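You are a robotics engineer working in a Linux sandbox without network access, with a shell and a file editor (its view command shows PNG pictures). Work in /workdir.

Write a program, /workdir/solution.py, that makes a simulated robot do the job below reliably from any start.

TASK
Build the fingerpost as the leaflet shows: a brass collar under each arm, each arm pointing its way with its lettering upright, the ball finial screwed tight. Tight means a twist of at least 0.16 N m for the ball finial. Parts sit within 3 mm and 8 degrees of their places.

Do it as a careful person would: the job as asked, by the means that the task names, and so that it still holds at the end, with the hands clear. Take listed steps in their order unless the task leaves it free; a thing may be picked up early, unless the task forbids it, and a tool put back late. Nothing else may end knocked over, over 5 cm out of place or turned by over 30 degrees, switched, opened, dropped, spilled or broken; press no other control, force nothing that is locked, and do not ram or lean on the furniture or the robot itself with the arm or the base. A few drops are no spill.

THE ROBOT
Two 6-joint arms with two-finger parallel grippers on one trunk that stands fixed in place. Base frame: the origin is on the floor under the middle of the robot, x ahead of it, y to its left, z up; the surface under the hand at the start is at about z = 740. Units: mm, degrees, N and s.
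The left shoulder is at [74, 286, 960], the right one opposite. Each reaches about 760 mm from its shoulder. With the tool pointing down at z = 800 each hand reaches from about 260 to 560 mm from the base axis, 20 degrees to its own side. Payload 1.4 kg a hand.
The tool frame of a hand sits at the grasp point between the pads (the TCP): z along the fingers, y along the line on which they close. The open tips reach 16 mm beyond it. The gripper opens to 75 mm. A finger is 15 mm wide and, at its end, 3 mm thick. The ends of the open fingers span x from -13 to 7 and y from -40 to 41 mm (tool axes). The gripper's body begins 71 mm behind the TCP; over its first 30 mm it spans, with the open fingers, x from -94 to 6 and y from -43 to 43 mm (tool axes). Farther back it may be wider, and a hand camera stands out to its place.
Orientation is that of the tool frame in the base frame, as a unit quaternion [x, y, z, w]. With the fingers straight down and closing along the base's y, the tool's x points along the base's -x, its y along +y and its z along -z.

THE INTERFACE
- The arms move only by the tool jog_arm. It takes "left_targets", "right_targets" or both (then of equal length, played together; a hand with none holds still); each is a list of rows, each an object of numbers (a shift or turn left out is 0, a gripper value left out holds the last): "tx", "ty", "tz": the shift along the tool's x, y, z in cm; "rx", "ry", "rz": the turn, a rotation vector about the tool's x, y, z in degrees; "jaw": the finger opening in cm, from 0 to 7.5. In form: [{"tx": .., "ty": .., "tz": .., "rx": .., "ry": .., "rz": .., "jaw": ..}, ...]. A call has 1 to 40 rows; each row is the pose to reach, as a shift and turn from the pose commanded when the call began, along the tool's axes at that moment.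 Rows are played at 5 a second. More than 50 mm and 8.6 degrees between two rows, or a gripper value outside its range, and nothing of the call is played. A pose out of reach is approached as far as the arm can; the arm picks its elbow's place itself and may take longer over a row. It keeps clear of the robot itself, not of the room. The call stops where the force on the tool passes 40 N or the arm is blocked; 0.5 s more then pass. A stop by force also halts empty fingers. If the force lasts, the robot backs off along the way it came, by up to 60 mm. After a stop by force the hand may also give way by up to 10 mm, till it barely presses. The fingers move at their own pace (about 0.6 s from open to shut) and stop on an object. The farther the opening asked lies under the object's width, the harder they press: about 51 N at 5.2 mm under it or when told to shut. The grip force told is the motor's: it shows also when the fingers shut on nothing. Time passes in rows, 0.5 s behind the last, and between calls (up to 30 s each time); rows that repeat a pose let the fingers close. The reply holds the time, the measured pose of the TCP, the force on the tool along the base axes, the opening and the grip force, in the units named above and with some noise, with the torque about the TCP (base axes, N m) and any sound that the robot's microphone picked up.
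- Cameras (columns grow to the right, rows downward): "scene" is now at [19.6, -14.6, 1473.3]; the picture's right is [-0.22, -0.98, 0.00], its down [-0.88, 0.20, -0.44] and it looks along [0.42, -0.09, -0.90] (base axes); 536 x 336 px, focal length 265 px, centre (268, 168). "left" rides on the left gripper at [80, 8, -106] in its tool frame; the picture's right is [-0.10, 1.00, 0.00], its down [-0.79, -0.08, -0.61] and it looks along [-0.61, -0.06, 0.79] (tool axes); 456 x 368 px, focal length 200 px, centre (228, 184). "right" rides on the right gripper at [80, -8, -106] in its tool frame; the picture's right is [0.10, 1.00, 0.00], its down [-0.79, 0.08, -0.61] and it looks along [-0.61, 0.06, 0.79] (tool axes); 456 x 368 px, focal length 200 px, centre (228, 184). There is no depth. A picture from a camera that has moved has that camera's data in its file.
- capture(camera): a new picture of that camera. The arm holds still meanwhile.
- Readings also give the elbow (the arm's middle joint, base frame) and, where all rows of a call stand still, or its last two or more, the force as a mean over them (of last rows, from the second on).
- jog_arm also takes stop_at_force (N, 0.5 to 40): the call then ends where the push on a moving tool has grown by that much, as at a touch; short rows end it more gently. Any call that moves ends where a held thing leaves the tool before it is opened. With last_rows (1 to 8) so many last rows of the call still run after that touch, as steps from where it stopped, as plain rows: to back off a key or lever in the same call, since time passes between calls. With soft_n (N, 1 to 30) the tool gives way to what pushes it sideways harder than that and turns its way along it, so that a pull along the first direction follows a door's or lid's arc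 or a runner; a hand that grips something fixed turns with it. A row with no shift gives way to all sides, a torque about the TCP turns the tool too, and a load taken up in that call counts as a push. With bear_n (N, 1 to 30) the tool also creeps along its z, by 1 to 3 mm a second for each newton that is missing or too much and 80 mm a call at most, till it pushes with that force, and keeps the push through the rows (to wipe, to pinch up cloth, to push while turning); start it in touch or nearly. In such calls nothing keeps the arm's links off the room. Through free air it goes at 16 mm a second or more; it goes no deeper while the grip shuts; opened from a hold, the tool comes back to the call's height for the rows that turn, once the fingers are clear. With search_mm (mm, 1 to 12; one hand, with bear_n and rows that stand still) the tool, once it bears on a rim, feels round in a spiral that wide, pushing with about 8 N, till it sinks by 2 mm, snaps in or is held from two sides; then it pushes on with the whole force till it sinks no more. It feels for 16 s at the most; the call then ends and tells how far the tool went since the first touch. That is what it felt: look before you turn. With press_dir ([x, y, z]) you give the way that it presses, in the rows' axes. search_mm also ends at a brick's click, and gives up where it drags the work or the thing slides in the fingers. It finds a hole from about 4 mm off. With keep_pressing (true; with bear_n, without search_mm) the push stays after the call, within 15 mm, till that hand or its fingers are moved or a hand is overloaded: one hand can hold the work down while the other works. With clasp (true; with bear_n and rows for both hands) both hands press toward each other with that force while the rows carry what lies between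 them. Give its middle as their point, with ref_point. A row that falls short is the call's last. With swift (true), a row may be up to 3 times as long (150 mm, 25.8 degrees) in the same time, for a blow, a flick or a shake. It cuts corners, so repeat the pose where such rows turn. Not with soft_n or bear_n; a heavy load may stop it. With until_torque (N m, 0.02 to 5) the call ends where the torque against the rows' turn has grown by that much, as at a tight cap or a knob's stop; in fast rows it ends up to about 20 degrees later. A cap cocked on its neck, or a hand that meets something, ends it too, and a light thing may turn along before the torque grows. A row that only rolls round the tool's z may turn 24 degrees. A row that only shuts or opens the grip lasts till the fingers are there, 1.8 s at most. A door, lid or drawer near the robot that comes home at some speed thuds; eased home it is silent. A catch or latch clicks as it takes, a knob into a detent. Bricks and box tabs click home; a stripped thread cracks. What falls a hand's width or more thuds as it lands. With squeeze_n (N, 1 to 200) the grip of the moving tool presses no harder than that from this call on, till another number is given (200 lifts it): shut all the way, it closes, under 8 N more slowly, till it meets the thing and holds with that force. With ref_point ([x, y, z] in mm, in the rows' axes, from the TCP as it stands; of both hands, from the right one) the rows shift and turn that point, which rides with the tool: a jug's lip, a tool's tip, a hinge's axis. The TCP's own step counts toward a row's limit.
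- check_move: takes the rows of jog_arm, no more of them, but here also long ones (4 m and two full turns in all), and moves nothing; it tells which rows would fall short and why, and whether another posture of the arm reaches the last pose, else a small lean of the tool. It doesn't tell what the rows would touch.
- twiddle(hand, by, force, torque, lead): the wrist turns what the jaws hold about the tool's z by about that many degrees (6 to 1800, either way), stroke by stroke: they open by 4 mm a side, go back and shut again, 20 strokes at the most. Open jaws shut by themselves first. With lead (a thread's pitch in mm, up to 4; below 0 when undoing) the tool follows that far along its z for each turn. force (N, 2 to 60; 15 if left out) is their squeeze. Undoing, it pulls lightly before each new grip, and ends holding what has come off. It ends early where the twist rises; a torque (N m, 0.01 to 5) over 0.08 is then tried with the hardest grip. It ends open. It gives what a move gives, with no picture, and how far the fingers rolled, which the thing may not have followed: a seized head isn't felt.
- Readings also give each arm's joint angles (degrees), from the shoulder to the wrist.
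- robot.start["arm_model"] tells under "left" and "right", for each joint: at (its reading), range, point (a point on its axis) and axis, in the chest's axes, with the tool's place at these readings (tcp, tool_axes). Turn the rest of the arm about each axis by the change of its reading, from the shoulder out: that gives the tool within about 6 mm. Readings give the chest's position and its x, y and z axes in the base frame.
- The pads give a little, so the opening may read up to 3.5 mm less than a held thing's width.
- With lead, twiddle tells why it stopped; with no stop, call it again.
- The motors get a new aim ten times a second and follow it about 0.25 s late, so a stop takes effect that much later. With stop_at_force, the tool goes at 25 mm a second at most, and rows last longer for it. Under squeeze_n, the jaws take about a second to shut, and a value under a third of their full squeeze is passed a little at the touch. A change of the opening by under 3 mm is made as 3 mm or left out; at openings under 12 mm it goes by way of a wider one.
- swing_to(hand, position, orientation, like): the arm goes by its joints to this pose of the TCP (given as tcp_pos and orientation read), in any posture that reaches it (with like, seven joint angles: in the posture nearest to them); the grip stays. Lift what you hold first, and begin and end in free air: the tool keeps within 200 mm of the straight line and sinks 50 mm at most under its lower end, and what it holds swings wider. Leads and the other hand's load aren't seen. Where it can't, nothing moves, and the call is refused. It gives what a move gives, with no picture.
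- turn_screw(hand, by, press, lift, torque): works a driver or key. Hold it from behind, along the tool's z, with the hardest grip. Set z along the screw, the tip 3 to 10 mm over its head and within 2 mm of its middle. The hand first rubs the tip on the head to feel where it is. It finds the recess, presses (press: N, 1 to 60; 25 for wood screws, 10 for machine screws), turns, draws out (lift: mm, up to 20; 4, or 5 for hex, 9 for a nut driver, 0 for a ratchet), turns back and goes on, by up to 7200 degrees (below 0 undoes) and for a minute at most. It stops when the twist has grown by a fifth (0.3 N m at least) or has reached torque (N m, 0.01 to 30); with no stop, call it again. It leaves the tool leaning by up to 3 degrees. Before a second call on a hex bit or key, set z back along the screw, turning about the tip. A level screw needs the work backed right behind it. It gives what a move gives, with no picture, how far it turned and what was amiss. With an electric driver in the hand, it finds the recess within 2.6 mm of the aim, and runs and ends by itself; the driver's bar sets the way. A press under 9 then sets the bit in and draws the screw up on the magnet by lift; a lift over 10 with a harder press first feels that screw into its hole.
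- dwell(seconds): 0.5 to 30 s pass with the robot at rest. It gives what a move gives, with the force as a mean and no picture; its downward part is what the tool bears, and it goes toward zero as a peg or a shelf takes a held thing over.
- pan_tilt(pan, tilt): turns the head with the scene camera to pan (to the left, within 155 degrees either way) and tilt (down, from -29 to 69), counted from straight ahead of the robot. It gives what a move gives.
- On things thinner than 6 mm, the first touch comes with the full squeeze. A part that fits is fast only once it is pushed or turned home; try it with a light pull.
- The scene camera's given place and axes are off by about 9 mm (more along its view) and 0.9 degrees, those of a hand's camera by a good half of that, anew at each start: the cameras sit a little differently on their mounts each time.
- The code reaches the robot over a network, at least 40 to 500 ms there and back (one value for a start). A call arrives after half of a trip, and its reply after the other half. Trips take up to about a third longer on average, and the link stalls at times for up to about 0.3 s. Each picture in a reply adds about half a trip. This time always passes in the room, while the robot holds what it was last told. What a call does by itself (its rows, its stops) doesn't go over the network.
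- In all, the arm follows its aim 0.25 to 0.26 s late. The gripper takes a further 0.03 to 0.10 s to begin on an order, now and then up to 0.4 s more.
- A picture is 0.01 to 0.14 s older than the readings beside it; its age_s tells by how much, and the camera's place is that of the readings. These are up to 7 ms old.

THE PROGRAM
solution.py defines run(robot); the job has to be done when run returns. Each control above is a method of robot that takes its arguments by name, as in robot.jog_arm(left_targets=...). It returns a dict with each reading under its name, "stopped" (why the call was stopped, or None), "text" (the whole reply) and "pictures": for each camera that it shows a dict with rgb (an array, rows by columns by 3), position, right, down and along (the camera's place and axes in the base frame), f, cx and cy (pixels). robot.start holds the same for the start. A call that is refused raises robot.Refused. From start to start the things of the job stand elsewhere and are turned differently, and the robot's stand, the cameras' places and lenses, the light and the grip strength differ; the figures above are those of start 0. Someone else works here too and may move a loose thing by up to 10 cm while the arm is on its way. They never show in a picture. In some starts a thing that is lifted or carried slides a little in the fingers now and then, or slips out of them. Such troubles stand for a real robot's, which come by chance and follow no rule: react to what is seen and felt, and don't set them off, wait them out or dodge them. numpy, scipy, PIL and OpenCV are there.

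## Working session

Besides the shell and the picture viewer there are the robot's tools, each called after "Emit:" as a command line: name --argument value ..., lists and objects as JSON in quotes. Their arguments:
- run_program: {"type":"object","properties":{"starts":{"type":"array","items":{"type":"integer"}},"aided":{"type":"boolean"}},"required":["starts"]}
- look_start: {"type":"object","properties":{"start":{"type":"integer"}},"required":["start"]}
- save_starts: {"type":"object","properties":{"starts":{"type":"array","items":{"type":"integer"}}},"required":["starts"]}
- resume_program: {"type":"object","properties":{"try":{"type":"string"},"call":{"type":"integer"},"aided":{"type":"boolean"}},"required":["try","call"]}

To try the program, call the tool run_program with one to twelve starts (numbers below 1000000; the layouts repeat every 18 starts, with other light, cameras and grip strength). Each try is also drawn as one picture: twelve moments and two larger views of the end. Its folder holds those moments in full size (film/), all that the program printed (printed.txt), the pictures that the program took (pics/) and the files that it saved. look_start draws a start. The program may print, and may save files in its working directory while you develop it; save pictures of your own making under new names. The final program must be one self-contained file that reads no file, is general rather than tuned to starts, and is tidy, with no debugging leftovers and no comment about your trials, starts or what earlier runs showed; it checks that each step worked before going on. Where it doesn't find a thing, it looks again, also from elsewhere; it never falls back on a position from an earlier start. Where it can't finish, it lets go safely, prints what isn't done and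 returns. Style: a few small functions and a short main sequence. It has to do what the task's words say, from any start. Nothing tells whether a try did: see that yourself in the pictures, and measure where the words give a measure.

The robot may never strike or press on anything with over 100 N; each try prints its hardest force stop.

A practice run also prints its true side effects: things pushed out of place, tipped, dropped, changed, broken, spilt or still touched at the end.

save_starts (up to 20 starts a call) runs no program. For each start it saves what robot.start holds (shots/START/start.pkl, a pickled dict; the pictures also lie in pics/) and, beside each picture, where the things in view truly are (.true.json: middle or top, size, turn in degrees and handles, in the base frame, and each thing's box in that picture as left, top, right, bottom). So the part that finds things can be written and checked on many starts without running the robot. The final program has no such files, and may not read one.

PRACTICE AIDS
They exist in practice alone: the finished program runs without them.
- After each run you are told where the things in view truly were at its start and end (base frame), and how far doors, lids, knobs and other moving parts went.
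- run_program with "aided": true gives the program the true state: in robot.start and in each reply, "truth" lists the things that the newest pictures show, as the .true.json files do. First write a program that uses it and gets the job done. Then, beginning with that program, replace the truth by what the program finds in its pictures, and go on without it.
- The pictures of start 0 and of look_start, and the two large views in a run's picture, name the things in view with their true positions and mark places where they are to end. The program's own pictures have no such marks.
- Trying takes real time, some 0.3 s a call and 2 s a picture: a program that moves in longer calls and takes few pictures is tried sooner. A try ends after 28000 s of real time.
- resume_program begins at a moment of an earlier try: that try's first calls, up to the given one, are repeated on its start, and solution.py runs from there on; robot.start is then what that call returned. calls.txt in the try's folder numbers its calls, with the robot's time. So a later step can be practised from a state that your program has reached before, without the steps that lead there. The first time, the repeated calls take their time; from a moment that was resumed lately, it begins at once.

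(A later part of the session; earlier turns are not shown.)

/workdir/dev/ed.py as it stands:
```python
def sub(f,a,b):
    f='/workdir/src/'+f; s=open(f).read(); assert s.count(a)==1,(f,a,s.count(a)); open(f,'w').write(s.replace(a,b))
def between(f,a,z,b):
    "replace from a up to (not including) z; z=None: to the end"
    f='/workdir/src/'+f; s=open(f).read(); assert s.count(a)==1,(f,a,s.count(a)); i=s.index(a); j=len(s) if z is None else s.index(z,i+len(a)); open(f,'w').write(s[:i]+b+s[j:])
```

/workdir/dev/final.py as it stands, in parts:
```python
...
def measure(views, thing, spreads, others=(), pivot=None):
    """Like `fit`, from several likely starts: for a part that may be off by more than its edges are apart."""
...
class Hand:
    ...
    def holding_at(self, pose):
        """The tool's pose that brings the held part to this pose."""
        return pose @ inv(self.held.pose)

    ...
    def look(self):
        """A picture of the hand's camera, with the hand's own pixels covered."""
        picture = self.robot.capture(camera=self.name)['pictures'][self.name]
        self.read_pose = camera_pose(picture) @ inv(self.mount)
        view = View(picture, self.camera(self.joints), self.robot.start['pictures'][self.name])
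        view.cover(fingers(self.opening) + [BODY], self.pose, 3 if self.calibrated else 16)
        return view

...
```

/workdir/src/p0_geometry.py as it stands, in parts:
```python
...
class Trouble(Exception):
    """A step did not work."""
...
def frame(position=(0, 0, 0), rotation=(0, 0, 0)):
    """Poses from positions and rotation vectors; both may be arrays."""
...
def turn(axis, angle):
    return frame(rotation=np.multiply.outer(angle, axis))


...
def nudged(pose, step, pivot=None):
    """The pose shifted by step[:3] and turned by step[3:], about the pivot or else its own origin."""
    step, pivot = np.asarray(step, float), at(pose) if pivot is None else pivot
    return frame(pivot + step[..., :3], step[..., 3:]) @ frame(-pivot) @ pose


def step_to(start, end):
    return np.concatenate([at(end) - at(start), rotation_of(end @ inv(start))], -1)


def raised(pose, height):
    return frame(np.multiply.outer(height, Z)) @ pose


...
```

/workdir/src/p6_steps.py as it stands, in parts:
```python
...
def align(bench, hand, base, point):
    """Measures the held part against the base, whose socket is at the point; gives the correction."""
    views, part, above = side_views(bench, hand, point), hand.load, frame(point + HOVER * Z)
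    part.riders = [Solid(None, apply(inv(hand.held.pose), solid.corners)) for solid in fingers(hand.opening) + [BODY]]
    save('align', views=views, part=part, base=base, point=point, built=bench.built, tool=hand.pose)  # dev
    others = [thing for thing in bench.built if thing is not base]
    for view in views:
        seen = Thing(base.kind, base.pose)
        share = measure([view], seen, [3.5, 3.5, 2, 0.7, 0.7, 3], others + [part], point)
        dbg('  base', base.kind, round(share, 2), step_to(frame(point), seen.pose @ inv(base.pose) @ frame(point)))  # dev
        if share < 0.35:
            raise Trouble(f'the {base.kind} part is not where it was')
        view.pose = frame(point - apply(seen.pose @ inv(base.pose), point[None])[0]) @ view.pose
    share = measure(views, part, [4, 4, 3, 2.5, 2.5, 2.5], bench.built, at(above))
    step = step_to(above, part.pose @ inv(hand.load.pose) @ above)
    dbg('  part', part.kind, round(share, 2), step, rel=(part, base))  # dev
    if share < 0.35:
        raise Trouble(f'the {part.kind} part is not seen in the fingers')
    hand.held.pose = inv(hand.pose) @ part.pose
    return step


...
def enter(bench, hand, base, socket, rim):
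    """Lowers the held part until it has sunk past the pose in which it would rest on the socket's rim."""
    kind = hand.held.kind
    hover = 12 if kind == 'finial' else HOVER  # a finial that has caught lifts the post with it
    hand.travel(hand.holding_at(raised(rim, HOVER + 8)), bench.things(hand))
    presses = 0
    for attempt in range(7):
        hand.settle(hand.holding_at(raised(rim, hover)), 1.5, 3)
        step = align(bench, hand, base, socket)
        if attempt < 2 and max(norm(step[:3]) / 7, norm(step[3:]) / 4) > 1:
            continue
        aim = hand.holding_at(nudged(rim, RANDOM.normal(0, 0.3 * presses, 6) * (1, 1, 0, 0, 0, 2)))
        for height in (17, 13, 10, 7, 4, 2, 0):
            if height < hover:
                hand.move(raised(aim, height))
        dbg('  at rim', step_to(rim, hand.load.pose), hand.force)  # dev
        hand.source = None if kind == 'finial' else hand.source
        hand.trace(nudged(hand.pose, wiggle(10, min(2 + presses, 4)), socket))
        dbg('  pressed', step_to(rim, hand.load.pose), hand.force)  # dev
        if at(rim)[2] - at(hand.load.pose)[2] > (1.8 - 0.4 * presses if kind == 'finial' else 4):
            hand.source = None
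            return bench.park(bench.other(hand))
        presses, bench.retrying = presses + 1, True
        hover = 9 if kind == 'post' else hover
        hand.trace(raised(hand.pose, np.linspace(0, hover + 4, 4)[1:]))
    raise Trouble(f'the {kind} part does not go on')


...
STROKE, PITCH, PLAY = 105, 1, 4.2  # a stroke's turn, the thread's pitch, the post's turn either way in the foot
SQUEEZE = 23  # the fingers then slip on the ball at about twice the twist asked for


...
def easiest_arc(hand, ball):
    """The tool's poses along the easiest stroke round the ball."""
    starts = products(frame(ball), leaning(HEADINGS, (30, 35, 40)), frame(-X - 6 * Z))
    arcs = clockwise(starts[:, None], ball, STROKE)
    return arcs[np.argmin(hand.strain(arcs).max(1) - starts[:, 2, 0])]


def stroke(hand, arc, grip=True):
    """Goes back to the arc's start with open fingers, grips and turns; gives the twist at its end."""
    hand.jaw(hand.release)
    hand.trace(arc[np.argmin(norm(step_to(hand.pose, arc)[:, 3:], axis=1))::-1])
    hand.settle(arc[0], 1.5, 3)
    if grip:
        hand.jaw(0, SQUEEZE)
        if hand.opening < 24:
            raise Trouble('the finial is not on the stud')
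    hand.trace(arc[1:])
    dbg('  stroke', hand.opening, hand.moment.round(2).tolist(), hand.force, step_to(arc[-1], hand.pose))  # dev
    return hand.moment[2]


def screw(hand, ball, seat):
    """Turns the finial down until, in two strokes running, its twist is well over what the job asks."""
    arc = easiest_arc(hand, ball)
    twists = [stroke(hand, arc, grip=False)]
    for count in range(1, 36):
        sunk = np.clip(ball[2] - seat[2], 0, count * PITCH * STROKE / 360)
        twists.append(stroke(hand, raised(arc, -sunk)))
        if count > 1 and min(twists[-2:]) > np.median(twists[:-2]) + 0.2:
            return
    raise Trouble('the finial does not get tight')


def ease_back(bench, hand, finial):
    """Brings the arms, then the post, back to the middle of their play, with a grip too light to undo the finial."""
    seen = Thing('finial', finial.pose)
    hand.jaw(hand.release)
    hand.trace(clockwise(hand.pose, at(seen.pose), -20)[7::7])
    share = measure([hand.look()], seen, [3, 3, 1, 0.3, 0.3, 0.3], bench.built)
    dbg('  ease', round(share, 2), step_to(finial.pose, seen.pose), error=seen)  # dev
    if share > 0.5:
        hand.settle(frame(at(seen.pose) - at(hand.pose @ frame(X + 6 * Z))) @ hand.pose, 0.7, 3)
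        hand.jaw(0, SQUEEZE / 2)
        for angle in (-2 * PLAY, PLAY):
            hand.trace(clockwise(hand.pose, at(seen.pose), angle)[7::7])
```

```bash
cd /workdir/dev; export OMP_NUM_THREADS=1; python - <<'E'
from ed import *
sub('p6_steps.py',"""    share = measure(views, part, [4, 4, 3, 2.5, 2.5, 2.5], bench.built, at(above))
""","""    twist = 0.1 if part.kind == 'post' else 2.5  # the flat pads tell the post's turn better than pictures can
    share = measure(views, part, [4, 4, 3, 2.5, 2.5, twist], bench.built, at(above))
""")
sub('p6_steps.py',"""    presses = 0
    for attempt in range(7):
""","""    presses, heading = 0, RANDOM.uniform(0, 360)
    for attempt in range(11):
""")
sub('p6_steps.py',"""        aim = hand.holding_at(nudged(rim, RANDOM.normal(0, 0.3 * presses, 6) * (1, 1, 0, 0, 0, 2)))
""","""        aside = 0.65 * np.sqrt(presses) * turn(Z, heading + 137.5 * presses)[:3, 0]  # misses spread on a spiral
        aim = hand.holding_at(frame(aside) @ rim)
""")
sub('p6_steps.py',"""SQUEEZE = 23  # the fingers then slip on the ball at about twice the twist asked for
""","""SQUEEZE, TIGHT = 18, 0.22  # the first squeeze on the ball; the twist aimed at, well over the 0.16 N m asked for
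""")
sub('p6_steps.py',"def stroke(hand, arc, grip=True):","def stroke(hand, arc, squeeze):")
sub('p6_steps.py',"""    if grip:
        hand.jaw(0, SQUEEZE)
""","""    if squeeze:
        hand.jaw(0, squeeze)
""")
between('p6_steps.py',"def screw(","def ease_back(",'''def screw(hand, ball, seat):
    """Turns the finial down until it is tight in two strokes running.

    The fingers slip on the ball before they can turn the foot; where they slip too soon, they squeeze harder.
    """
    arc, squeeze, twists = easiest_arc(hand, ball), SQUEEZE, [0]
    idle = [stroke(hand, arc, 0)]  # what the joints' friction shows as twist
    for count in range(1, 41):
        sunk = np.clip(ball[2] - seat[2], 0, count * PITCH * STROKE / 360)
        felt = stroke(hand, raised(arc, -sunk), squeeze)
        twists.append(felt - np.median(idle))
        if min(twists[-2:]) > TIGHT:
            return
        if twists[-1] < 0.09:
            idle.append(felt)
        if twists[-1] < TIGHT and (twists[-1] > 0.09 or count > 25):
            squeeze *= 1.15
    raise Trouble('the finial does not get tight')


''')
sub('p6_steps.py',"hand.jaw(0, SQUEEZE / 2)","hand.jaw(0, 0.55 * SQUEEZE)")
sub('p6_steps.py',"""    dbg('  stroke', hand.opening,""","""    dbg('  stroke', round(squeeze), hand.opening,""")
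sub('p6_steps.py',"""step_to(finial.pose, seen.pose), error=seen)  # dev""","""step_to(finial.pose, seen.pose), error=seen, view=hand.look())  # dev""")
E
grep -n "1.8 - 0.4" ../src/p6_steps.py; cat stats.py | head -40; cat ctx.sh
```

```text
159:        if at(rim)[2] - at(hand.load.pose)[2] > (1.8 - 0.4 * presses if kind == 'finial' else 4):
import sys,glob,re,numpy as np
np.set_printoptions(precision=1,suppress=True,linewidth=200)
def vecs(l): return [np.array(v.replace(',',' ').split(),float) for v in re.findall(r'\[([-0-9. ,e+]+)\]',l)]
def q(a): a=np.array(a); return 'n%d med %.1f p90 %.1f max %.1f'%(len(a),np.median(a),np.percentile(a,90),a.max()) if len(a) else ''
for run in sys.argv[1:]:
    A={k:[] for k in('preERR','preSTEP','conf','REL','partstep','seat')}
    for f in sorted(glob.glob('/workdir/runs/%s_start*/log.txt'%run),key=lambda f:int(f.split('start')[1].split('/')[0])):
        L=open(f).read().split('\n'); B={k:[] for k in A}
        for l in L:
            v=vecs(l)
            if ' pregrasp' in l and 'ERR' in l: B['preERR'].append(np.linalg.norm(v[-1])); B['preSTEP'].append(np.linalg.norm(v[0][:3]))
            if ' confirm' in l: B['conf'].append(np.linalg.norm(v[1]))
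            if 'REL' in l: B['REL'].append(np.linalg.norm(v[1][:2])); B['partstep'].append(np.linalg.norm(v[0][:3]))
            if ' seat' in l: B['seat'].append(np.linalg.norm(v[0][:3]))
        for k in A: A[k]+=B[k]
        last=[l for l in L if 'CHECKPOINT' in l]
        print(f.split('/')[3],'cal',re.findall(r'worst (\S+) chi (\S+)',' '.join(L)),'preERR',q(B['preERR']),'presses',sum(' pressed' in l for l in L),'troubles',sum('TROUBLE' in l for l in L),last[-1].strip() if last else '')
    for k in A: print('  ',k,q(A[k]))
#!/bin/bash
# ctx.sh run before [max]
grep -v " spot \| cal \| stroke \| beside " runs/$1/log.txt | grep -B${2:-6} -m${3:-3} TROUBLE | cut -c1-190
```

Emit:
run_program --starts '[112,113,114,115,116,117,118,119,120,121,122,123]' --aided true

```text
start 112: the program ran to its end; ended at 1925 s after 676 calls; force stops 0; side effects: none; picture: runs/041_start112/film.png
truly, at the start (base frame, mm): iron signpost foot middle [441.0, 95.0, 762.0], turned 28.0 degrees; square post middle [438.0, -290.0, 758.0], turned 90.0 degrees; brass collar middle [507.0, -142.0, 746.0], turned -21.0 degrees; blue sign arm middle [500.0, 346.0, 757.0], turned -87.0 degrees; brass collar middle [348.0, -420.0, 750.0], turned 90.0 degrees; yellow sign arm middle [326.0, 338.0, 757.0], turned -87.0 degrees; brass collar middle [438.0, -360.0, 750.0], turned 90.0 degrees; green sign arm middle [625.0, 165.0, 753.0], turned -108.0 degrees; brass collar middle [438.0, -420.0, 750.0], turned 90.0 degrees; red sign arm middle [384.0, 341.0, 757.0], turned -87.0 degrees; brass collar middle [438.0, -193.0, 746.0], turned -146.0 degrees; white sign arm middle [442.0, 343.0, 757.0], turned -87.0 degrees; ball finial middle [571.0, -445.0, 759.0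], turned -1.0 degrees; collar tray middle [438.0, -355.0, 746.0], turned -90.0 degrees; sign arm tray middle [442.0, 342.0, 746.0], turned -87.0 degrees; orange t-shirt middle [597.0, -640.0, 775.0], its own corners (two of the hem, then the upper outer ends) [[516.0, -635.0, 742.0], [592.0, -617.0, 741.0], [613.0, -738.0, 741.0], [536.0, -567.0, 743.0]], the middle of its top edge [689.0, -693.0, 742.0], 17% lying open
truly, at the end (base frame, mm): iron signpost foot middle [385.0, -2.0, 762.0], turned 89.0 degrees; square post middle [386.0, -3.0, 869.0], turned 178.0 degrees; brass collar middle [386.0, -2.0, 790.0], turned 7.0 degrees; blue sign arm middle [387.0, 56.0, 809.0], turned 89.0 degrees; brass collar middle [348.0, -420.0, 750.0], turned 90.0 degrees; yellow sign arm middle [384.0, -62.0, 846.0], turned -92.0 degrees; brass collar middle [438.0, -360.0, 750.0], turned 90.0 degrees; green sign arm middle [625.0, 165.0, 753.0], turned -108.0 degrees; brass collar middle [438.0, -420.0, 750.0], turned 90.0 degrees; red sign arm middle [384.0, 341.0, 757.0], turned -87.0 degrees; brass collar middle [386.0, -3.0, 828.0], turned -74.0 degrees; white sign arm middle [442.0, 343.0, 757.0], turned -87.0 degrees; ball finial middle [571.0, -451.0, 759.0], turned -65.0 degrees; collar tray middle [438.0, -355.0, 746.0], turned -90.0 degrees; sign arm tray middle [442.0, 342.0, 746.0], turned -87.0 degrees; orange t-shirt middle [597.0, -640.0, 775.0], its own corners (two of the hem, then the upper outer ends) [[516.0, -635.0, 742.0], [592.0, -617.0, 741.0], [613.0, -738.0, 741.0], [536.0, -567.0, 743.0]], the middle of its top edge [689.0, -693.0, 742.0], 17% lying open
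fit the yellow arm: the right arm falls short
fit the yellow arm: no yellow part in sight
fit the yellow arm: no yellow part in sight
fit the yellow arm: no yellow part in sight
fit the yellow arm: no yellow part in sight
fit the yellow arm: no yellow part in sight
fit the yellow arm: no yellow part in sight
fit the yellow arm: no yellow part in sight
fit the yellow arm: no yellow part in sight
fit the yellow arm: no yellow part in sight
Not done: fit the yellow arm, fit the collar under the green arm, fit the green arm, fit the collar under the red arm, fit the red arm, fit the collar under the white arm, fit the white arm, screw the finial tight, move the hands clear

start 113: the program ran to its end; ended at 1829 s after 763 calls; force stops 0; side effects: none; picture: runs/041_start113/film.png
truly, at the start (base frame, mm): iron signpost foot middle [446.0, 21.0, 762.0], turned 11.0 degrees; square post middle [388.0, -240.0, 758.0], turned 90.0 degrees; brass collar middle [321.0, -320.0, 750.0], turned -163.0 degrees; blue sign arm middle [444.0, 370.0, 757.0], turned -90.0 degrees; brass collar middle [298.0, -370.0, 750.0], turned 90.0 degrees; yellow sign arm middle [270.0, 371.0, 757.0], turned -90.0 degrees; brass collar middle [388.0, -310.0, 750.0], turned 90.0 degrees; green sign arm middle [552.0, 235.0, 753.0], turned -151.0 degrees; brass collar middle [388.0, -370.0, 750.0], turned 90.0 degrees; red sign arm middle [328.0, 370.0, 757.0], turned -90.0 degrees; brass collar middle [543.0, -173.0, 746.0], turned -5.0 degrees; white sign arm middle [386.0, 370.0, 757.0], turned -90.0 degrees; ball finial middle [579.0, -346.0, 755.0], turned -10.0 degrees; sign arm tray middle [386.0, 369.0, 746.0], turned -90.0 degrees; collar tray middle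 [388.0, -305.0, 746.0], turned -90.0 degrees
truly, at the end (base frame, mm): iron signpost foot middle [385.0, -1.0, 762.0], turned 1.0 degrees; square post middle [385.0, -1.0, 869.0], turned -178.0 degrees; brass collar middle [384.0, -1.0, 828.0], turned -68.0 degrees; blue sign arm middle [444.0, 0.0, 809.0], turned 1.0 degrees; brass collar middle [385.0, -1.0, 904.0], turned -166.0 degrees; yellow sign arm middle [326.0, -2.0, 847.0], turned -179.0 degrees; brass collar middle [385.0, -1.0, 942.0], turned 155.0 degrees; green sign arm middle [386.0, -60.0, 885.0], turned -89.0 degrees; brass collar middle [384.0, -1.0, 866.0], turned -176.0 degrees; red sign arm middle [444.0, 0.0, 923.0], turned 1.0 degrees; brass collar middle [385.0, -1.0, 790.0], turned 46.0 degrees; white sign arm middle [325.0, -2.0, 960.0], turned -179.0 degrees; ball finial middle [385.0, -1.0, 996.0], turned 81.0 degrees; sign arm tray middle [387.0, 369.0, 746.0], turned -90.0 degrees; collar tray middle [389.0, -305.0, 746.0], turned -90.0 degrees; orange t-shirt middle [547.0, -590.0, 775.0], its own corners (two of the hem, then the upper outer ends) [[467.0, -585.0, 742.0], [542.0, -567.0, 741.0], [564.0, -688.0, 741.0], [487.0, -517.0, 743.0]], the middle of its top edge [639.0, -642.0, 742.0], 17% lying open
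fit the collar under the blue arm: the collar part is not where it was
The fingerpost is built.

start 114: the program ran to its end; ended at 1410 s after 667 calls; force stops 0; side effects: none; picture: runs/041_start114/film.png
truly, at the start (base frame, mm): iron signpost foot middle [521.0, -58.0, 762.0], turned -103.0 degrees; square post middle [488.0, -330.0, 758.0], turned 88.0 degrees; brass collar middle [582.0, -231.0, 746.0], turned 32.0 degrees; blue sign arm middle [541.0, 231.0, 757.0], turned -90.0 degrees; brass collar middle [393.0, -456.0, 750.0], turned 88.0 degrees; yellow sign arm middle [367.0, 229.0, 757.0], turned -90.0 degrees; brass collar middle [485.0, -400.0, 750.0], turned 88.0 degrees; green sign arm middle [741.0, 229.0, 753.0], turned 26.0 degrees; brass collar middle [483.0, -460.0, 750.0], turned 88.0 degrees; red sign arm middle [425.0, 230.0, 757.0], turned -90.0 degrees; brass collar middle [594.0, -388.0, 750.0], turned 105.0 degrees; white sign arm middle [483.0, 230.0, 757.0], turned -90.0 degrees; ball finial middle [758.0, -323.0, 755.0], turned -173.0 degrees; collar tray middle [486.0, -395.0, 746.0], turned -92.0 degrees; sign arm tray middle [483.0, 229.0, 746.0], turned -90.0 degrees
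truly, at the end (base frame, mm): iron signpost foot middle [383.0, 0.0, 762.0], turned 0.0 degrees; square post middle [383.0, 0.0, 869.0], turned -179.0 degrees; brass collar middle [383.0, 0.0, 790.0], turned 73.0 degrees; blue sign arm middle [442.0, 0.0, 809.0], turned 0.0 degrees; brass collar middle [384.0, 0.0, 904.0], turned -166.0 degrees; yellow sign arm middle [324.0, 0.0, 847.0], turned 180.0 degrees; brass collar middle [383.0, 0.0, 828.0], turned 153.0 degrees; green sign arm middle [384.0, -59.0, 885.0], turned -90.0 degrees; brass collar middle [383.0, 0.0, 942.0], turned 119.0 degrees; red sign arm middle [442.0, 0.0, 923.0], turned 0.0 degrees; brass collar middle [383.0, 0.0, 866.0], turned -179.0 degrees; white sign arm middle [324.0, 0.0, 959.0], turned -180.0 degrees; ball finial middle [383.0, 0.0, 996.0], turned -144.0 degrees; collar tray middle [490.0, -399.0, 746.0], turned -94.0 degrees; sign arm tray middle [483.0, 229.0, 746.0], turned -90.0 degrees
The fingerpost is built.

start 115: the program ran to its end; ended at 1451 s after 709 calls; force stops 0; side effects: none; picture: runs/041_start115/film.png
truly, at the start (base frame, mm): iron signpost foot middle [479.0, 17.0, 762.0], turned -26.0 degrees; square post middle [438.0, -240.0, 758.0], turned 90.0 degrees; brass collar middle [450.0, -175.0, 746.0], turned -75.0 degrees; blue sign arm middle [496.0, 366.0, 757.0], turned -90.0 degrees; brass collar middle [348.0, -370.0, 750.0], turned 90.0 degrees; yellow sign arm middle [322.0, 366.0, 757.0], turned -90.0 degrees; brass collar middle [438.0, -310.0, 750.0], turned 90.0 degrees; green sign arm middle [729.0, 278.0, 753.0], turned -18.0 degrees; brass collar middle [438.0, -370.0, 750.0], turned 90.0 degrees; red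 sign arm middle [380.0, 366.0, 757.0], turned -90.0 degrees; brass collar middle [540.0, -175.0, 746.0], turned -134.0 degrees; white sign arm middle [438.0, 366.0, 757.0], turned -90.0 degrees; ball finial middle [570.0, -392.0, 759.0], turned 131.0 degrees; collar tray middle [438.0, -305.0, 746.0], turned -90.0 degrees; sign arm tray middle [438.0, 365.0, 746.0], turned -90.0 degrees
truly, at the end (base frame, mm): iron signpost foot middle [386.0, -3.0, 762.0], turned 0.0 degrees; square post middle [386.0, -2.0, 869.0], turned -179.0 degrees; brass collar middle [386.0, -3.0, 790.0], turned 17.0 degrees; blue sign arm middle [445.0, -3.0, 809.0], turned 0.0 degrees; brass collar middle [386.0, -3.0, 904.0], turned -180.0 degrees; yellow sign arm middle [327.0, -3.0, 847.0], turned -180.0 degrees; brass collar middle [386.0, -3.0, 866.0], turned 150.0 degrees; green sign arm middle [386.0, -62.0, 885.0], turned -89.0 degrees; brass collar middle [386.0, -2.0, 942.0], turned 157.0 degrees; red sign arm middle [445.0, -2.0, 923.0], turned 0.0 degrees; brass collar middle [385.0, -3.0, 828.0], turned 170.0 degrees; white sign arm middle [327.0, -4.0, 960.0], turned -179.0 degrees; ball finial middle [386.0, -2.0, 996.0], turned -158.0 degrees; sign arm tray middle [439.0, 365.0, 746.0], turned -90.0 degrees; collar tray middle [438.0, -305.0, 746.0], turned -90.0 degrees; orange t-shirt middle [597.0, -590.0, 775.0], its own corners (two of the hem, then the upper outer ends) [[517.0, -585.0, 742.0], [592.0, -567.0, 741.0], [614.0, -688.0, 741.0], [537.0, -517.0, 743.0]], the middle of its top edge [689.0, -642.0, 742.0], 17% lying open
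The fingerpost is built.

start 116: the program ran to its end; ended at 1898 s after 845 calls; force stops 0; side effects: none; picture: runs/041_start116/film.png
truly, at the start (base frame, mm): iron signpost foot middle [442.0, -6.0, 762.0], turned 87.0 degrees; square post middle [388.0, -290.0, 758.0], turned 90.0 degrees; brass collar middle [292.0, -325.0, 750.0], turned -99.0 degrees; blue sign arm middle [441.0, 302.0, 757.0], turned -91.0 degrees; brass collar middle [298.0, -420.0, 750.0], turned 90.0 degrees; yellow sign arm middle [267.0, 306.0, 757.0], turned -91.0 degrees; brass collar middle [388.0, -360.0, 750.0], turned 90.0 degrees; green sign arm middle [674.0, 285.0, 753.0], turned 26.0 degrees; brass collar middle [388.0, -420.0, 750.0], turned 90.0 degrees; red sign arm middle [325.0, 305.0, 757.0], turned -91.0 degrees; brass collar middle [461.0, -185.0, 746.0], turned -161.0 degrees; white sign arm middle [383.0, 304.0, 757.0], turned -91.0 degrees; ball finial middle [582.0, -270.0, 755.0], turned -104.0 degrees; collar tray middle [388.0, -355.0, 746.0], turned -90.0 degrees; sign arm tray middle [383.0, 303.0, 746.0], turned -91.0 degrees; orange t-shirt middle [547.0, -640.0, 775.0], its own corners (two of the hem, then the upper outer ends) [[467.0, -635.0, 742.0], [542.0, -617.0, 741.0], [564.0, -738.0, 741.0], [487.0, -567.0, 743.0]], the middle of its top edge [639.0, -692.0, 742.0], 17% lying open
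truly, at the end (base frame, mm): iron signpost foot middle [381.0, -5.0, 762.0], turned -1.0 degrees; square post middle [381.0, -5.0, 869.0], turned -180.0 degrees; brass collar middle [381.0, -5.0, 828.0], turned -145.0 degrees; blue sign arm middle [440.0, -5.0, 809.0], turned 0.0 degrees; brass collar middle [381.0, -5.0, 942.0], turned -174.0 degrees; yellow sign arm middle [322.0, -5.0, 847.0], turned 180.0 degrees; brass collar middle [381.0, -5.0, 866.0], turned 176.0 degrees; green sign arm middle [381.0, -64.0, 885.0], turned -90.0 degrees; brass collar middle [381.0, -5.0, 904.0], turned -179.0 degrees; red sign arm middle [440.0, -5.0, 923.0], turned 0.0 degrees; brass collar middle [382.0, -5.0, 790.0], turned -132.0 degrees; white sign arm middle [322.0, -5.0, 960.0], turned -180.0 degrees; ball finial middle [381.0, -5.0, 996.0], turned -91.0 degrees; collar tray middle [386.0, -345.0, 746.0], turned -92.0 degrees; sign arm tray middle [383.0, 303.0, 746.0], turned -91.0 degrees; orange t-shirt middle [547.0, -640.0, 775.0], its own corners (two of the hem, then the upper outer ends) [[467.0, -635.0, 742.0], [542.0, -617.0, 741.0], [564.0, -738.0, 741.0], [487.0, -567.0, 743.0]], the middle of its top edge [639.0, -692.0, 742.0], 17% lying open
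fit the yellow arm: stopped in row 4 (left hand): the held thing left the tool; the commanded pose is now the measured one
screw the finial tight: the fingers do not get round the finial part
screw the finial tight: stopped in row 18 (right hand): the held thing left the tool; the commanded pose is now the measured one
The fingerpost is built.

start 117: the program ran to its end; ended at 1599 s after 710 calls; force stops 0; side effects: none; picture: runs/041_start117/film.png
truly, at the start (base frame, mm): iron signpost foot middle [512.0, -38.0, 762.0], turned -53.0 degrees; square post middle [488.0, -290.0, 758.0], turned 90.0 degrees; brass collar middle [551.0, -167.0, 746.0], turned 91.0 degrees; blue sign arm middle [546.0, 316.0, 757.0], turned -90.0 degrees; brass collar middle [398.0, -420.0, 750.0], turned 90.0 degrees; yellow sign arm middle [372.0, 316.0, 757.0], turned -90.0 degrees; brass collar middle [488.0, -360.0, 750.0], turned 90.0 degrees; green sign arm middle [748.0, 354.0, 753.0], turned 26.0 degrees; brass collar middle [488.0, -420.0, 750.0], turned 90.0 degrees; red sign arm middle [430.0, 316.0, 757.0], turned -90.0 degrees; brass collar middle [632.0, -220.0, 746.0], turned 49.0 degrees; white sign arm middle [488.0, 316.0, 757.0], turned -90.0 degrees; sign arm tray middle [488.0, 315.0, 746.0], turned -90.0 degrees; collar tray middle [488.0, -355.0, 746.0], turned -90.0 degrees
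truly, at the end (base frame, mm): iron signpost foot middle [392.0, -2.0, 762.0], turned -1.0 degrees; square post middle [391.0, -2.0, 869.0], turned 179.0 degrees; brass collar middle [392.0, -2.0, 790.0], turned 74.0 degrees; blue sign arm middle [451.0, -3.0, 809.0], turned -1.0 degrees; brass collar middle [392.0, -2.0, 904.0], turned -170.0 degrees; yellow sign arm middle [333.0, -1.0, 847.0], turned 179.0 degrees; brass collar middle [392.0, -2.0, 866.0], turned 134.0 degrees; green sign arm middle [391.0, -61.0, 885.0], turned -91.0 degrees; brass collar middle [392.0, -2.0, 942.0], turned 135.0 degrees; red sign arm middle [451.0, -3.0, 923.0], turned -1.0 degrees; brass collar middle [391.0, -2.0, 828.0], turned 106.0 degrees; white sign arm middle [332.0, -2.0, 959.0], turned 180.0 degrees; ball finial middle [391.0, -2.0, 996.0], turned -157.0 degrees; collar tray middle [488.0, -355.0, 746.0], turned -90.0 degrees; sign arm tray middle [489.0, 315.0, 746.0], turned -90.0 degrees; orange t-shirt middle [647.0, -640.0, 775.0], its own corners (two of the hem, then the upper outer ends) [[566.0, -635.0, 742.0], [642.0, -617.0, 741.0], [663.0, -738.0, 741.0], [586.0, -567.0, 743.0]], the middle of its top edge [739.0, -693.0, 742.0], 17% lying open
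The fingerpost is built.

start 118: the program ran to its end; ended at 1809 s after 735 calls; force stops 0; side effects: none; picture: runs/041_start118/film.png
truly, at the start (base frame, mm): iron signpost foot middle [374.0, 92.0, 762.0], turned -58.0 degrees; square post middle [438.0, -290.0, 758.0], turned 90.0 degrees; brass collar middle [334.0, -258.0, 750.0], turned -92.0 degrees; blue sign arm middle [496.0, 316.0, 757.0], turned -90.0 degrees; brass collar middle [348.0, -420.0, 750.0], turned 90.0 degrees; yellow sign arm middle [322.0, 316.0, 757.0], turned -90.0 degrees; brass collar middle [438.0, -360.0, 750.0], turned 90.0 degrees; green sign arm middle [744.0, 393.0, 753.0], turned 9.0 degrees; brass collar middle [438.0, -420.0, 750.0], turned 90.0 degrees; red sign arm middle [380.0, 316.0, 757.0], turned -90.0 degrees; brass collar middle [457.0, -183.0, 746.0], turned -90.0 degrees; white sign arm middle [438.0, 316.0, 757.0], turned -90.0 degrees; ball finial middle [752.0, -254.0, 755.0], turned 130.0 degrees; collar tray middle [438.0, -355.0, 746.0], turned -90.0 degrees; sign arm tray middle [438.0, 315.0, 746.0], turned -90.0 degrees; orange t-shirt middle [597.0, -640.0, 775.0], its own corners (two of the hem, then the upper outer ends) [[516.0, -635.0, 742.0], [592.0, -617.0, 741.0], [613.0, -738.0, 741.0], [536.0, -567.0, 743.0]], the middle of its top edge [689.0, -693.0, 742.0], 17% lying open
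truly, at the end (base frame, mm): iron signpost foot middle [384.0, -1.0, 762.0], turned 0.0 degrees; square post middle [382.0, 1.0, 869.0], turned -180.0 degrees; brass collar middle [382.0, 0.0, 828.0], turned 1.0 degrees; blue sign arm middle [442.0, 0.0, 809.0], turned 1.0 degrees; brass collar middle [750.0, -204.0, 746.0], turned 20.0 degrees; yellow sign arm middle [323.0, 0.0, 845.0], turned -180.0 degrees; brass collar middle [480.0, -76.0, 757.0], turned -144.0 degrees; green sign arm middle [744.0, 393.0, 753.0], turned 9.0 degrees; brass collar middle [612.0, -298.0, 750.0], turned 147.0 degrees; red sign arm middle [380.0, 316.0, 757.0], turned -90.0 degrees; brass collar middle [383.0, -1.0, 790.0], turned -122.0 degrees; white sign arm middle [438.0, 316.0, 757.0], turned -90.0 degrees; ball finial middle [756.0, -253.0, 755.0], turned 66.0 degrees; sign arm tray middle [438.0, 315.0, 746.0], turned -90.0 degrees; orange t-shirt middle [597.0, -640.0, 775.0], its own corners (two of the hem, then the upper outer ends) [[516.0, -635.0, 742.0], [592.0, -617.0, 741.0], [613.0, -738.0, 741.0], [536.0, -567.0, 743.0]], the middle of its top edge [689.0, -693.0, 742.0], 17% lying open
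fit the collar under the blue arm: the collar part is not where it was
fit the collar under the yellow arm: the collar part is not in its place
fit the collar under the green arm: the fingers do not get round the collar part
fit the collar under the green arm: the fingers missed the collar part
fit the collar under the green arm: the fingers missed the collar part
fit the collar under the green arm: the collar part is not seen in the fingers
fit the collar under the green arm: the fingers do not get round the collar part
fit the collar under the green arm: stopped in row 6 (right hand): the held thing left the tool; the commanded pose is now the measured one
fit the collar under the green arm: the fingers do not get round the collar part
fit the collar under the green arm: the fingers do not get round the collar part
fit the collar under the green arm: the fingers do not get round the collar part
fit the collar under the green arm: the fingers do not get round the collar part
Not done: fit the collar under the green arm, fit the green arm, fit the collar under the red arm, fit the red arm, fit the collar under the white arm, fit the white arm, screw the finial tight, move the hands clear

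start 119: the program ran to its end; ended at 1589 s after 734 calls; force stops 0; side effects: none; picture: runs/041_start119/film.png
truly, at the start (base frame, mm): iron signpost foot middle [523.0, -6.0, 762.0], turned 142.0 degrees; square post middle [488.0, -240.0, 758.0], turned 90.0 degrees; brass collar middle [452.0, -123.0, 746.0], turned -76.0 degrees; blue sign arm middle [539.0, 354.0, 757.0], turned -90.0 degrees; brass collar middle [398.0, -370.0, 750.0], turned 90.0 degrees; yellow sign arm middle [365.0, 355.0, 757.0], turned -90.0 degrees; brass collar middle [488.0, -310.0, 750.0], turned 90.0 degrees; green sign arm middle [638.0, 213.0, 753.0], turned -136.0 degrees; brass collar middle [488.0, -370.0, 750.0], turned 90.0 degrees; red sign arm middle [423.0, 355.0, 757.0], turned -90.0 degrees; brass collar middle [636.0, -172.0, 746.0], turned -22.0 degrees; white sign arm middle [481.0, 355.0, 757.0], turned -90.0 degrees; ball finial middle [718.0, -263.0, 755.0], turned -86.0 degrees; sign arm tray middle [481.0, 354.0, 746.0], turned -90.0 degrees; collar tray middle [488.0, -305.0, 746.0], turned -90.0 degrees
truly, at the end (base frame, mm): iron signpost foot middle [393.0, 1.0, 762.0], turned 179.0 degrees; square post middle [393.0, 1.0, 869.0], turned 180.0 degrees; brass collar middle [393.0, 1.0, 790.0], turned -71.0 degrees; blue sign arm middle [334.0, 2.0, 809.0], turned 179.0 degrees; brass collar middle [392.0, 1.0, 904.0], turned -180.0 degrees; yellow sign arm middle [452.0, 1.0, 847.0], turned 0.0 degrees; brass collar middle [392.0, 1.0, 866.0], turned 150.0 degrees; green sign arm middle [393.0, 60.0, 885.0], turned 89.0 degrees; brass collar middle [393.0, 1.0, 942.0], turned 129.0 degrees; red sign arm middle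 [334.0, 1.0, 923.0], turned 180.0 degrees; brass collar middle [393.0, 1.0, 828.0], turned -70.0 degrees; white sign arm middle [452.0, 1.0, 960.0], turned 0.0 degrees; ball finial middle [393.0, 1.0, 996.0], turned -47.0 degrees; sign arm tray middle [482.0, 354.0, 746.0], turned -90.0 degrees; collar tray middle [484.0, -311.0, 746.0], turned -90.0 degrees; orange t-shirt middle [647.0, -590.0, 775.0], its own corners (two of the hem, then the upper outer ends) [[566.0, -585.0, 742.0], [642.0, -567.0, 741.0], [663.0, -688.0, 741.0], [586.0, -517.0, 743.0]], the middle of its top edge [739.0, -643.0, 742.0], 17% lying open
The fingerpost is built.

start 120: the program ran to its end; ended at 2146 s after 925 calls; force stops 0; side effects: none; picture: runs/041_start120/film.png
truly, at the start (base frame, mm): iron signpost foot middle [586.0, 40.0, 762.0], turned 62.0 degrees; square post middle [488.0, -190.0, 758.0], turned 90.0 degrees; brass collar middle [402.0, -52.0, 746.0], turned 146.0 degrees; blue sign arm middle [550.0, 430.0, 757.0], turned -85.0 degrees; brass collar middle [398.0, -320.0, 750.0], turned 90.0 degrees; yellow sign arm middle [377.0, 414.0, 757.0], turned -85.0 degrees; brass collar middle [488.0, -260.0, 750.0], turned 90.0 degrees; green sign arm middle [608.0, 436.0, 757.0], turned -85.0 degrees; brass collar middle [488.0, -320.0, 750.0], turned 90.0 degrees; red sign arm middle [435.0, 419.0, 757.0], turned -85.0 degrees; brass collar middle [485.0, -95.0, 746.0], turned -48.0 degrees; white sign arm middle [492.0, 425.0, 757.0], turned -85.0 degrees; ball finial middle [690.0, -183.0, 755.0], turned 97.0 degrees; collar tray middle [488.0, -255.0, 746.0], turned -90.0 degrees; orange t-shirt middle [647.0, -540.0, 775.0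], its own corners (two of the hem, then the upper outer ends) [[567.0, -535.0, 742.0], [642.0, -517.0, 741.0], [664.0, -638.0, 741.0], [586.0, -467.0, 743.0]], the middle of its top edge [739.0, -592.0, 742.0], 17% lying open; sign arm tray middle [492.0, 424.0, 746.0], turned -85.0 degrees
truly, at the end (base frame, mm): iron signpost foot middle [390.0, 57.0, 762.0], turned -1.0 degrees; square post middle [390.0, 56.0, 869.0], turned 180.0 degrees; blue sign arm middle [449.0, 56.0, 809.0], turned -1.0 degrees; brass collar middle [390.0, 57.0, 828.0], turned -164.0 degrees; yellow sign arm middle [331.0, 57.0, 847.0], turned 180.0 degrees; brass collar middle [488.0, -260.0, 750.0], turned 90.0 degrees; green sign arm middle [391.0, -3.0, 884.0], turned -90.0 degrees; brass collar middle [488.0, -320.0, 750.0], turned 90.0 degrees; red sign arm middle [435.0, 419.0, 757.0], turned -85.0 degrees; brass collar middle [390.0, 57.0, 866.0], turned -67.0 degrees; white sign arm middle [492.0, 425.0, 757.0], turned -85.0 degrees; ball finial middle [690.0, -183.0, 755.0], turned 97.0 degrees; sign arm tray middle [492.0, 424.0, 746.0], turned -85.0 degrees; collar tray middle [488.0, -255.0, 746.0], turned -90.0 degrees; orange t-shirt middle [647.0, -540.0, 775.0], its own corners (two of the hem, then the upper outer ends) [[567.0, -535.0, 742.0], [642.0, -517.0, 741.0], [664.0, -638.0, 741.0], [586.0, -467.0, 743.0]], the middle of its top edge [739.0, -592.0, 742.0], 17% lying open
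fit the collar under the green arm: no collar part in sight
fit the collar under the red arm: no collar part in sight
fit the collar under the red arm: no collar part in sight
fit the collar under the red arm: no collar part in sight
fit the collar under the red arm: no collar part in sight
fit the collar under the red arm: no collar part in sight
fit the collar under the red arm: no collar part in sight
fit the collar under the red arm: no collar part in sight
fit the collar under the red arm: no collar part in sight
fit the collar under the red arm: no collar part in sight
fit the collar under the red arm: no collar part in sight
Not done: fit the collar under the red arm, fit the red arm, fit the collar under the white arm, fit the white arm, screw the finial tight, move the hands clear

start 121: the program ran to its end; ended at 1791 s after 868 calls; force stops 0; side effects: none; picture: runs/041_start121/film.png
truly, at the start (base frame, mm): iron signpost foot middle [533.0, 153.0, 762.0], turned 133.0 degrees; square post middle [488.0, -190.0, 758.0], turned 90.0 degrees; brass collar middle [560.0, -229.0, 750.0], turned -68.0 degrees; blue sign arm middle [541.0, 387.0, 757.0], turned -86.0 degrees; brass collar middle [398.0, -320.0, 750.0], turned 90.0 degrees; yellow sign arm middle [368.0, 374.0, 757.0], turned -86.0 degrees; brass collar middle [488.0, -260.0, 750.0], turned 90.0 degrees; green sign arm middle [643.0, 510.0, 753.0], turned 136.0 degrees; brass collar middle [488.0, -320.0, 750.0], turned 90.0 degrees; red sign arm middle [426.0, 378.0, 757.0], turned -86.0 degrees; brass collar middle [464.0, -85.0, 746.0], turned 17.0 degrees; white sign arm middle [484.0, 383.0, 757.0], turned -86.0 degrees; ball finial middle [627.0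, -343.0, 759.0], turned 177.0 degrees; collar tray middle [488.0, -255.0, 746.0], turned -90.0 degrees; sign arm tray middle [484.0, 382.0, 746.0], turned -86.0 degrees; orange t-shirt middle [647.0, -540.0, 775.0], its own corners (two of the hem, then the upper outer ends) [[567.0, -535.0, 742.0], [642.0, -517.0, 741.0], [664.0, -638.0, 741.0], [586.0, -467.0, 743.0]], the middle of its top edge [739.0, -592.0, 742.0], 17% lying open
truly, at the end (base frame, mm): iron signpost foot middle [389.0, 21.0, 762.0], turned 180.0 degrees; square post middle [389.0, 21.0, 869.0], turned -180.0 degrees; brass collar middle [389.0, 21.0, 866.0], turned -72.0 degrees; blue sign arm middle [330.0, 21.0, 809.0], turned 180.0 degrees; brass collar middle [389.0, 21.0, 942.0], turned 165.0 degrees; yellow sign arm middle [448.0, 21.0, 847.0], turned 0.0 degrees; brass collar middle [389.0, 21.0, 828.0], turned -135.0 degrees; green sign arm middle [389.0, 80.0, 885.0], turned 90.0 degrees; brass collar middle [389.0, 21.0, 904.0], turned 164.0 degrees; red sign arm middle [330.0, 21.0, 923.0], turned 180.0 degrees; brass collar middle [389.0, 21.0, 790.0], turned 19.0 degrees; white sign arm middle [448.0, 21.0, 960.0], turned 0.0 degrees; ball finial middle [389.0, 21.0, 996.0], turned -112.0 degrees; sign arm tray middle [484.0, 382.0, 746.0], turned -86.0 degrees; collar tray middle [491.0, -263.0, 746.0], turned -88.0 degrees; orange t-shirt middle [647.0, -540.0, 775.0], its own corners (two of the hem, then the upper outer ends) [[567.0, -535.0, 742.0], [642.0, -517.0, 741.0], [664.0, -638.0, 741.0], [586.0, -467.0, 743.0]], the middle of its top edge [739.0, -592.0, 742.0], 17% lying open
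fit the white arm: stopped in row 5 (left hand): the held thing left the tool; the commanded pose is now the measured one
The fingerpost is built.

start 122: the program ran to its end; ended at 2265 s after 966 calls; force stops 0; side effects: none; picture: runs/041_start122/film.png
truly, at the start (base frame, mm): iron signpost foot middle [527.0, 150.0, 762.0], turned -87.0 degrees; square post middle [501.0, -181.0, 758.0], turned 94.0 degrees; brass collar middle [643.0, -163.0, 750.0], turned 171.0 degrees; blue sign arm middle [537.0, 436.0, 757.0], turned -90.0 degrees; brass collar middle [420.0, -317.0, 750.0], turned 94.0 degrees; yellow sign arm middle [363.0, 436.0, 757.0], turned -90.0 degrees; brass collar middle [506.0, -251.0, 750.0], turned 94.0 degrees; green sign arm middle [738.0, 338.0, 753.0], turned -107.0 degrees; brass collar middle [510.0, -311.0, 750.0], turned 94.0 degrees; red sign arm middle [421.0, 436.0, 757.0], turned -90.0 degrees; brass collar middle [513.0, -57.0, 746.0], turned -13.0 degrees; white sign arm middle [479.0, 436.0, 757.0], turned -90.0 degrees; ball finial middle [642.0, -279.0, 759.0], turned -87.0 degrees; collar tray middle [505.0, -246.0, 746.0], turned -86.0 degrees; sign arm tray middle [479.0, 435.0, 746.0], turned -90.0 degrees; orange t-shirt middle [647.0, -540.0, 775.0], its own corners (two of the hem, then the upper outer ends) [[567.0, -535.0, 742.0], [642.0, -517.0, 741.0], [664.0, -638.0, 741.0], [586.0, -467.0, 743.0]], the middle of its top edge [739.0, -592.0, 742.0], 17% lying open
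truly, at the end (base frame, mm): iron signpost foot middle [387.0, -1.0, 762.0], turned -90.0 degrees; square post middle [387.0, 0.0, 869.0], turned -180.0 degrees; blue sign arm middle [387.0, -59.0, 809.0], turned -90.0 degrees; yellow sign arm middle [386.0, 59.0, 847.0], turned 91.0 degrees; green sign arm middle [328.0, 0.0, 885.0], turned -180.0 degrees; red sign arm middle [387.0, -59.0, 922.0], turned -90.0 degrees; white sign arm middle [479.0, 436.0, 757.0], turned -90.0 degrees; ball finial middle [647.0, -280.0, 759.0], turned -23.0 degrees; sign arm tray middle [480.0, 435.0, 746.0], turned -90.0 degrees; orange t-shirt middle [647.0, -540.0, 775.0], its own corners (two of the hem, then the upper outer ends) [[567.0, -535.0, 742.0], [642.0, -517.0, 741.0], [664.0, -638.0, 741.0], [586.0, -467.0, 743.0]], the middle of its top edge [739.0, -592.0, 742.0], 17% lying open; collar tray middle [505.0, -246.0, 746.0], turned -86.0 degrees
fit the post: the stud of the post is not seen
fit the collar under the white arm: no collar part in sight
fit the collar under the white arm: no collar part in sight
fit the collar under the white arm: no collar part in sight
fit the collar under the white arm: no collar part in sight
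fit the collar under the white arm: no collar part in sight
fit the collar under the white arm: no collar part in sight
fit the collar under the white arm: no collar part in sight
fit the collar under the white arm: no collar part in sight
fit the collar under the white arm: no collar part in sight
fit the collar under the white arm: no collar part in sight
Not done: fit the collar under the white arm, fit the white arm, screw the finial tight, move the hands clear

start 123: the program ran to its end; ended at 1939 s after 971 calls; force stops 0; side effects: none; picture: runs/041_start123/film.png
truly, at the start (base frame, mm): iron signpost foot middle [515.0, 24.0, 762.0], turned 177.0 degrees; square post middle [435.0, -200.0, 758.0], turned 91.0 degrees; brass collar middle [374.0, -269.0, 750.0], turned -99.0 degrees; blue sign arm middle [497.0, 423.0, 757.0], turned -94.0 degrees; brass collar middle [346.0, -331.0, 750.0], turned 91.0 degrees; yellow sign arm middle [324.0, 434.0, 757.0], turned -94.0 degrees; brass collar middle [436.0, -270.0, 750.0], turned 91.0 degrees; green sign arm middle [696.0, 544.0, 753.0], turned 102.0 degrees; brass collar middle [436.0, -330.0, 750.0], turned 91.0 degrees; red sign arm middle [382.0, 431.0, 757.0], turned -94.0 degrees; brass collar middle [374.0, -80.0, 746.0], turned -28.0 degrees; white sign arm middle [439.0, 427.0, 757.0], turned -94.0 degrees; ball finial middle [672.0, -166.0, 755.0], turned 60.0 degrees; sign arm tray middle [439.0, 426.0, 746.0], turned -94.0 degrees; collar tray middle [435.0, -265.0, 746.0], turned -89.0 degrees
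truly, at the end (base frame, mm): iron signpost foot middle [388.0, 40.0, 762.0], turned 179.0 degrees; blue sign arm middle [329.0, 40.0, 809.0], turned 179.0 degrees; brass collar middle [388.0, 39.0, 904.0], turned -132.0 degrees; green sign arm middle [387.0, 99.0, 885.0], turned 91.0 degrees; brass collar middle [387.0, 40.0, 942.0], turned 135.0 degrees; red sign arm middle [328.0, 40.0, 923.0], turned -180.0 degrees; white sign arm middle [447.0, 40.0, 959.0], turned 0.0 degrees; ball finial middle [388.0, 40.0, 996.0], turned 161.0 degrees; sign arm tray middle [439.0, 426.0, 746.0], turned -94.0 degrees; orange t-shirt middle [597.0, -540.0, 775.0], its own corners (two of the hem, then the upper outer ends) [[517.0, -535.0, 742.0], [592.0, -517.0, 741.0], [614.0, -638.0, 741.0], [536.0, -467.0, 743.0]], the middle of its top edge [689.0, -592.0, 742.0], 17% lying open; collar tray middle [435.0, -265.0, 746.0], turned -89.0 degrees
screw the finial tight: stopped in row 5 (right hand): the held thing left the tool; the commanded pose is now the measured one
screw the finial tight: stopped in row 16 (right hand): the held thing left the tool; the commanded pose is now the measured one
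The fingerpost is built.
```

```bash
cd /workdir; python dev/stats.py 041; for s in $(seq 112 123); do echo -n "$s: "; grep " stroke" runs/041_start$s/log.txt | sed -E 's/.*stroke ([0-9]+) [0-9.]+ \[[^,]*,[^,]*, ([-0-9.]+)\].*/\1:\2/' | (mapfile a; echo -n "n=${#a[@]} "; echo ${a[@]:0:3} ... ${a[@]: -7}); done
```

```text
041_start112 cal [('1.14', '3.3'), ('0.88', '2.7')] preERR n6 med 3.1 p90 3.9 max 4.1 presses 5 troubles 10 229  428s CHECKPOINT 9 cpu 67
041_start113 cal [('0.76', '3.7'), ('0.86', '2.6')] preERR n17 med 1.8 p90 2.3 max 67.3 presses 12 troubles 1 763 1829s CHECKPOINT 0 cpu 210
041_start114 cal [('0.72', '3.1'), ('0.55', '2.5')] preERR n14 med 2.7 p90 3.9 max 4.3 presses 12 troubles 0 667 1410s CHECKPOINT 0 cpu 161
041_start115 cal [('0.80', '4.3'), ('0.79', '2.5')] preERR n15 med 2.5 p90 4.4 max 4.8 presses 12 troubles 0 709 1450s CHECKPOINT 0 cpu 174
041_start116 cal [('1.01', '3.0'), ('1.02', '4.8')] preERR n17 med 2.8 p90 3.7 max 4.1 presses 13 troubles 3 845 1897s CHECKPOINT 0 cpu 214
041_start117 cal [('0.63', '2.9'), ('0.94', '2.8')] preERR n15 med 2.3 p90 4.2 max 6.1 presses 12 troubles 0 710 1599s CHECKPOINT 0 cpu 187
041_start118 cal [('0.80', '2.4'), ('0.79', '3.7')] preERR n19 med 4.7 p90 10.5 max 70.4 presses 7 troubles 12 389  898s CHECKPOINT 8 cpu 131
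041_start119 cal [('0.69', '3.2'), ('0.69', '4.0')] preERR n15 med 2.1 p90 2.8 max 3.6 presses 13 troubles 0 734 1589s CHECKPOINT 0 cpu 182
041_start120 cal [('0.69', '4.4'), ('0.84', '3.6')] preERR n10 med 3.0 p90 4.5 max 5.4 presses 8 troubles 11 502 1027s CHECKPOINT 6 cpu 213
041_start121 cal [('0.81', '4.1'), ('0.90', '3.0')] preERR n19 med 3.5 p90 4.9 max 6.9 presses 12 troubles 1 868 1791s CHECKPOINT 0 cpu 251
041_start122 cal [('1.23', '2.7'), ('0.69', '3.8')] preERR n13 med 2.0 p90 3.4 max 5.3 presses 9 troubles 11 538 1162s CHECKPOINT 4 cpu 170
041_start123 cal [('0.87', '2.6'), ('0.88', '2.9')] preERR n20 med 2.1 p90 4.0 max 4.9 presses 18 troubles 2 971 1939s CHECKPOINT 0 cpu 241
   preERR n180 med 2.5 p90 4.7 max 70.4
   preSTEP n180 med 1.9 p90 3.6 max 11.0
   conf n167 med 1.9 p90 3.4 max 12.9
   REL n150 med 1.2 p90 3.0 max 17.1
   partstep n150 med 3.6 p90 7.4 max 18.8
   seat n215 med 3.8 p90 10.7 max 16.4
112: n=0 ...
113: n=24 0:0.02 18:0.12 21:0.08 ... 21:0.11 21:0.08 21:0.11 21:0.11 21:0.31 21:0.36 21:0.36
114: n=22 0:0.05 18:0.17 21:0.12 ... 21:0.12 21:0.12 21:0.1 21:0.11 21:0.09 21:0.35 21:0.38
115: n=24 0:0.03 18:0.1 18:0.13 ... 18:0.04 18:0.11 18:0.11 18:0.07 18:0.27 21:0.38 21:0.39
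116: n=27 0:0.05 18:0.08 18:0.13 ... 18:0.23 0:0.11 18:0.29 21:0.28 24:0.28 27:0.4 27:0.42
117: n=23 0:0.08 18:0.11 18:0.12 ... 18:0.08 18:0.11 18:0.1 18:0.15 18:0.12 18:0.36 18:0.34
118: n=0 ...
119: n=23 0:0.07 18:0.09 18:0.06 ... 18:0.08 18:0.12 18:0.06 18:0.11 18:0.17 18:0.33 18:0.33
120: n=0 ...
121: n=24 0:0.06 18:0.08 18:0.07 ... 18:0.09 18:0.1 18:0.12 18:0.14 18:0.29 21:0.37 21:0.37
122: n=0 ...
123: n=25 0:0.07 18:0.15 18:0.15 ... 18:0.13 18:0.11 18:0.25 0:0.05 18:0.22 21:0.35 21:0.32
```

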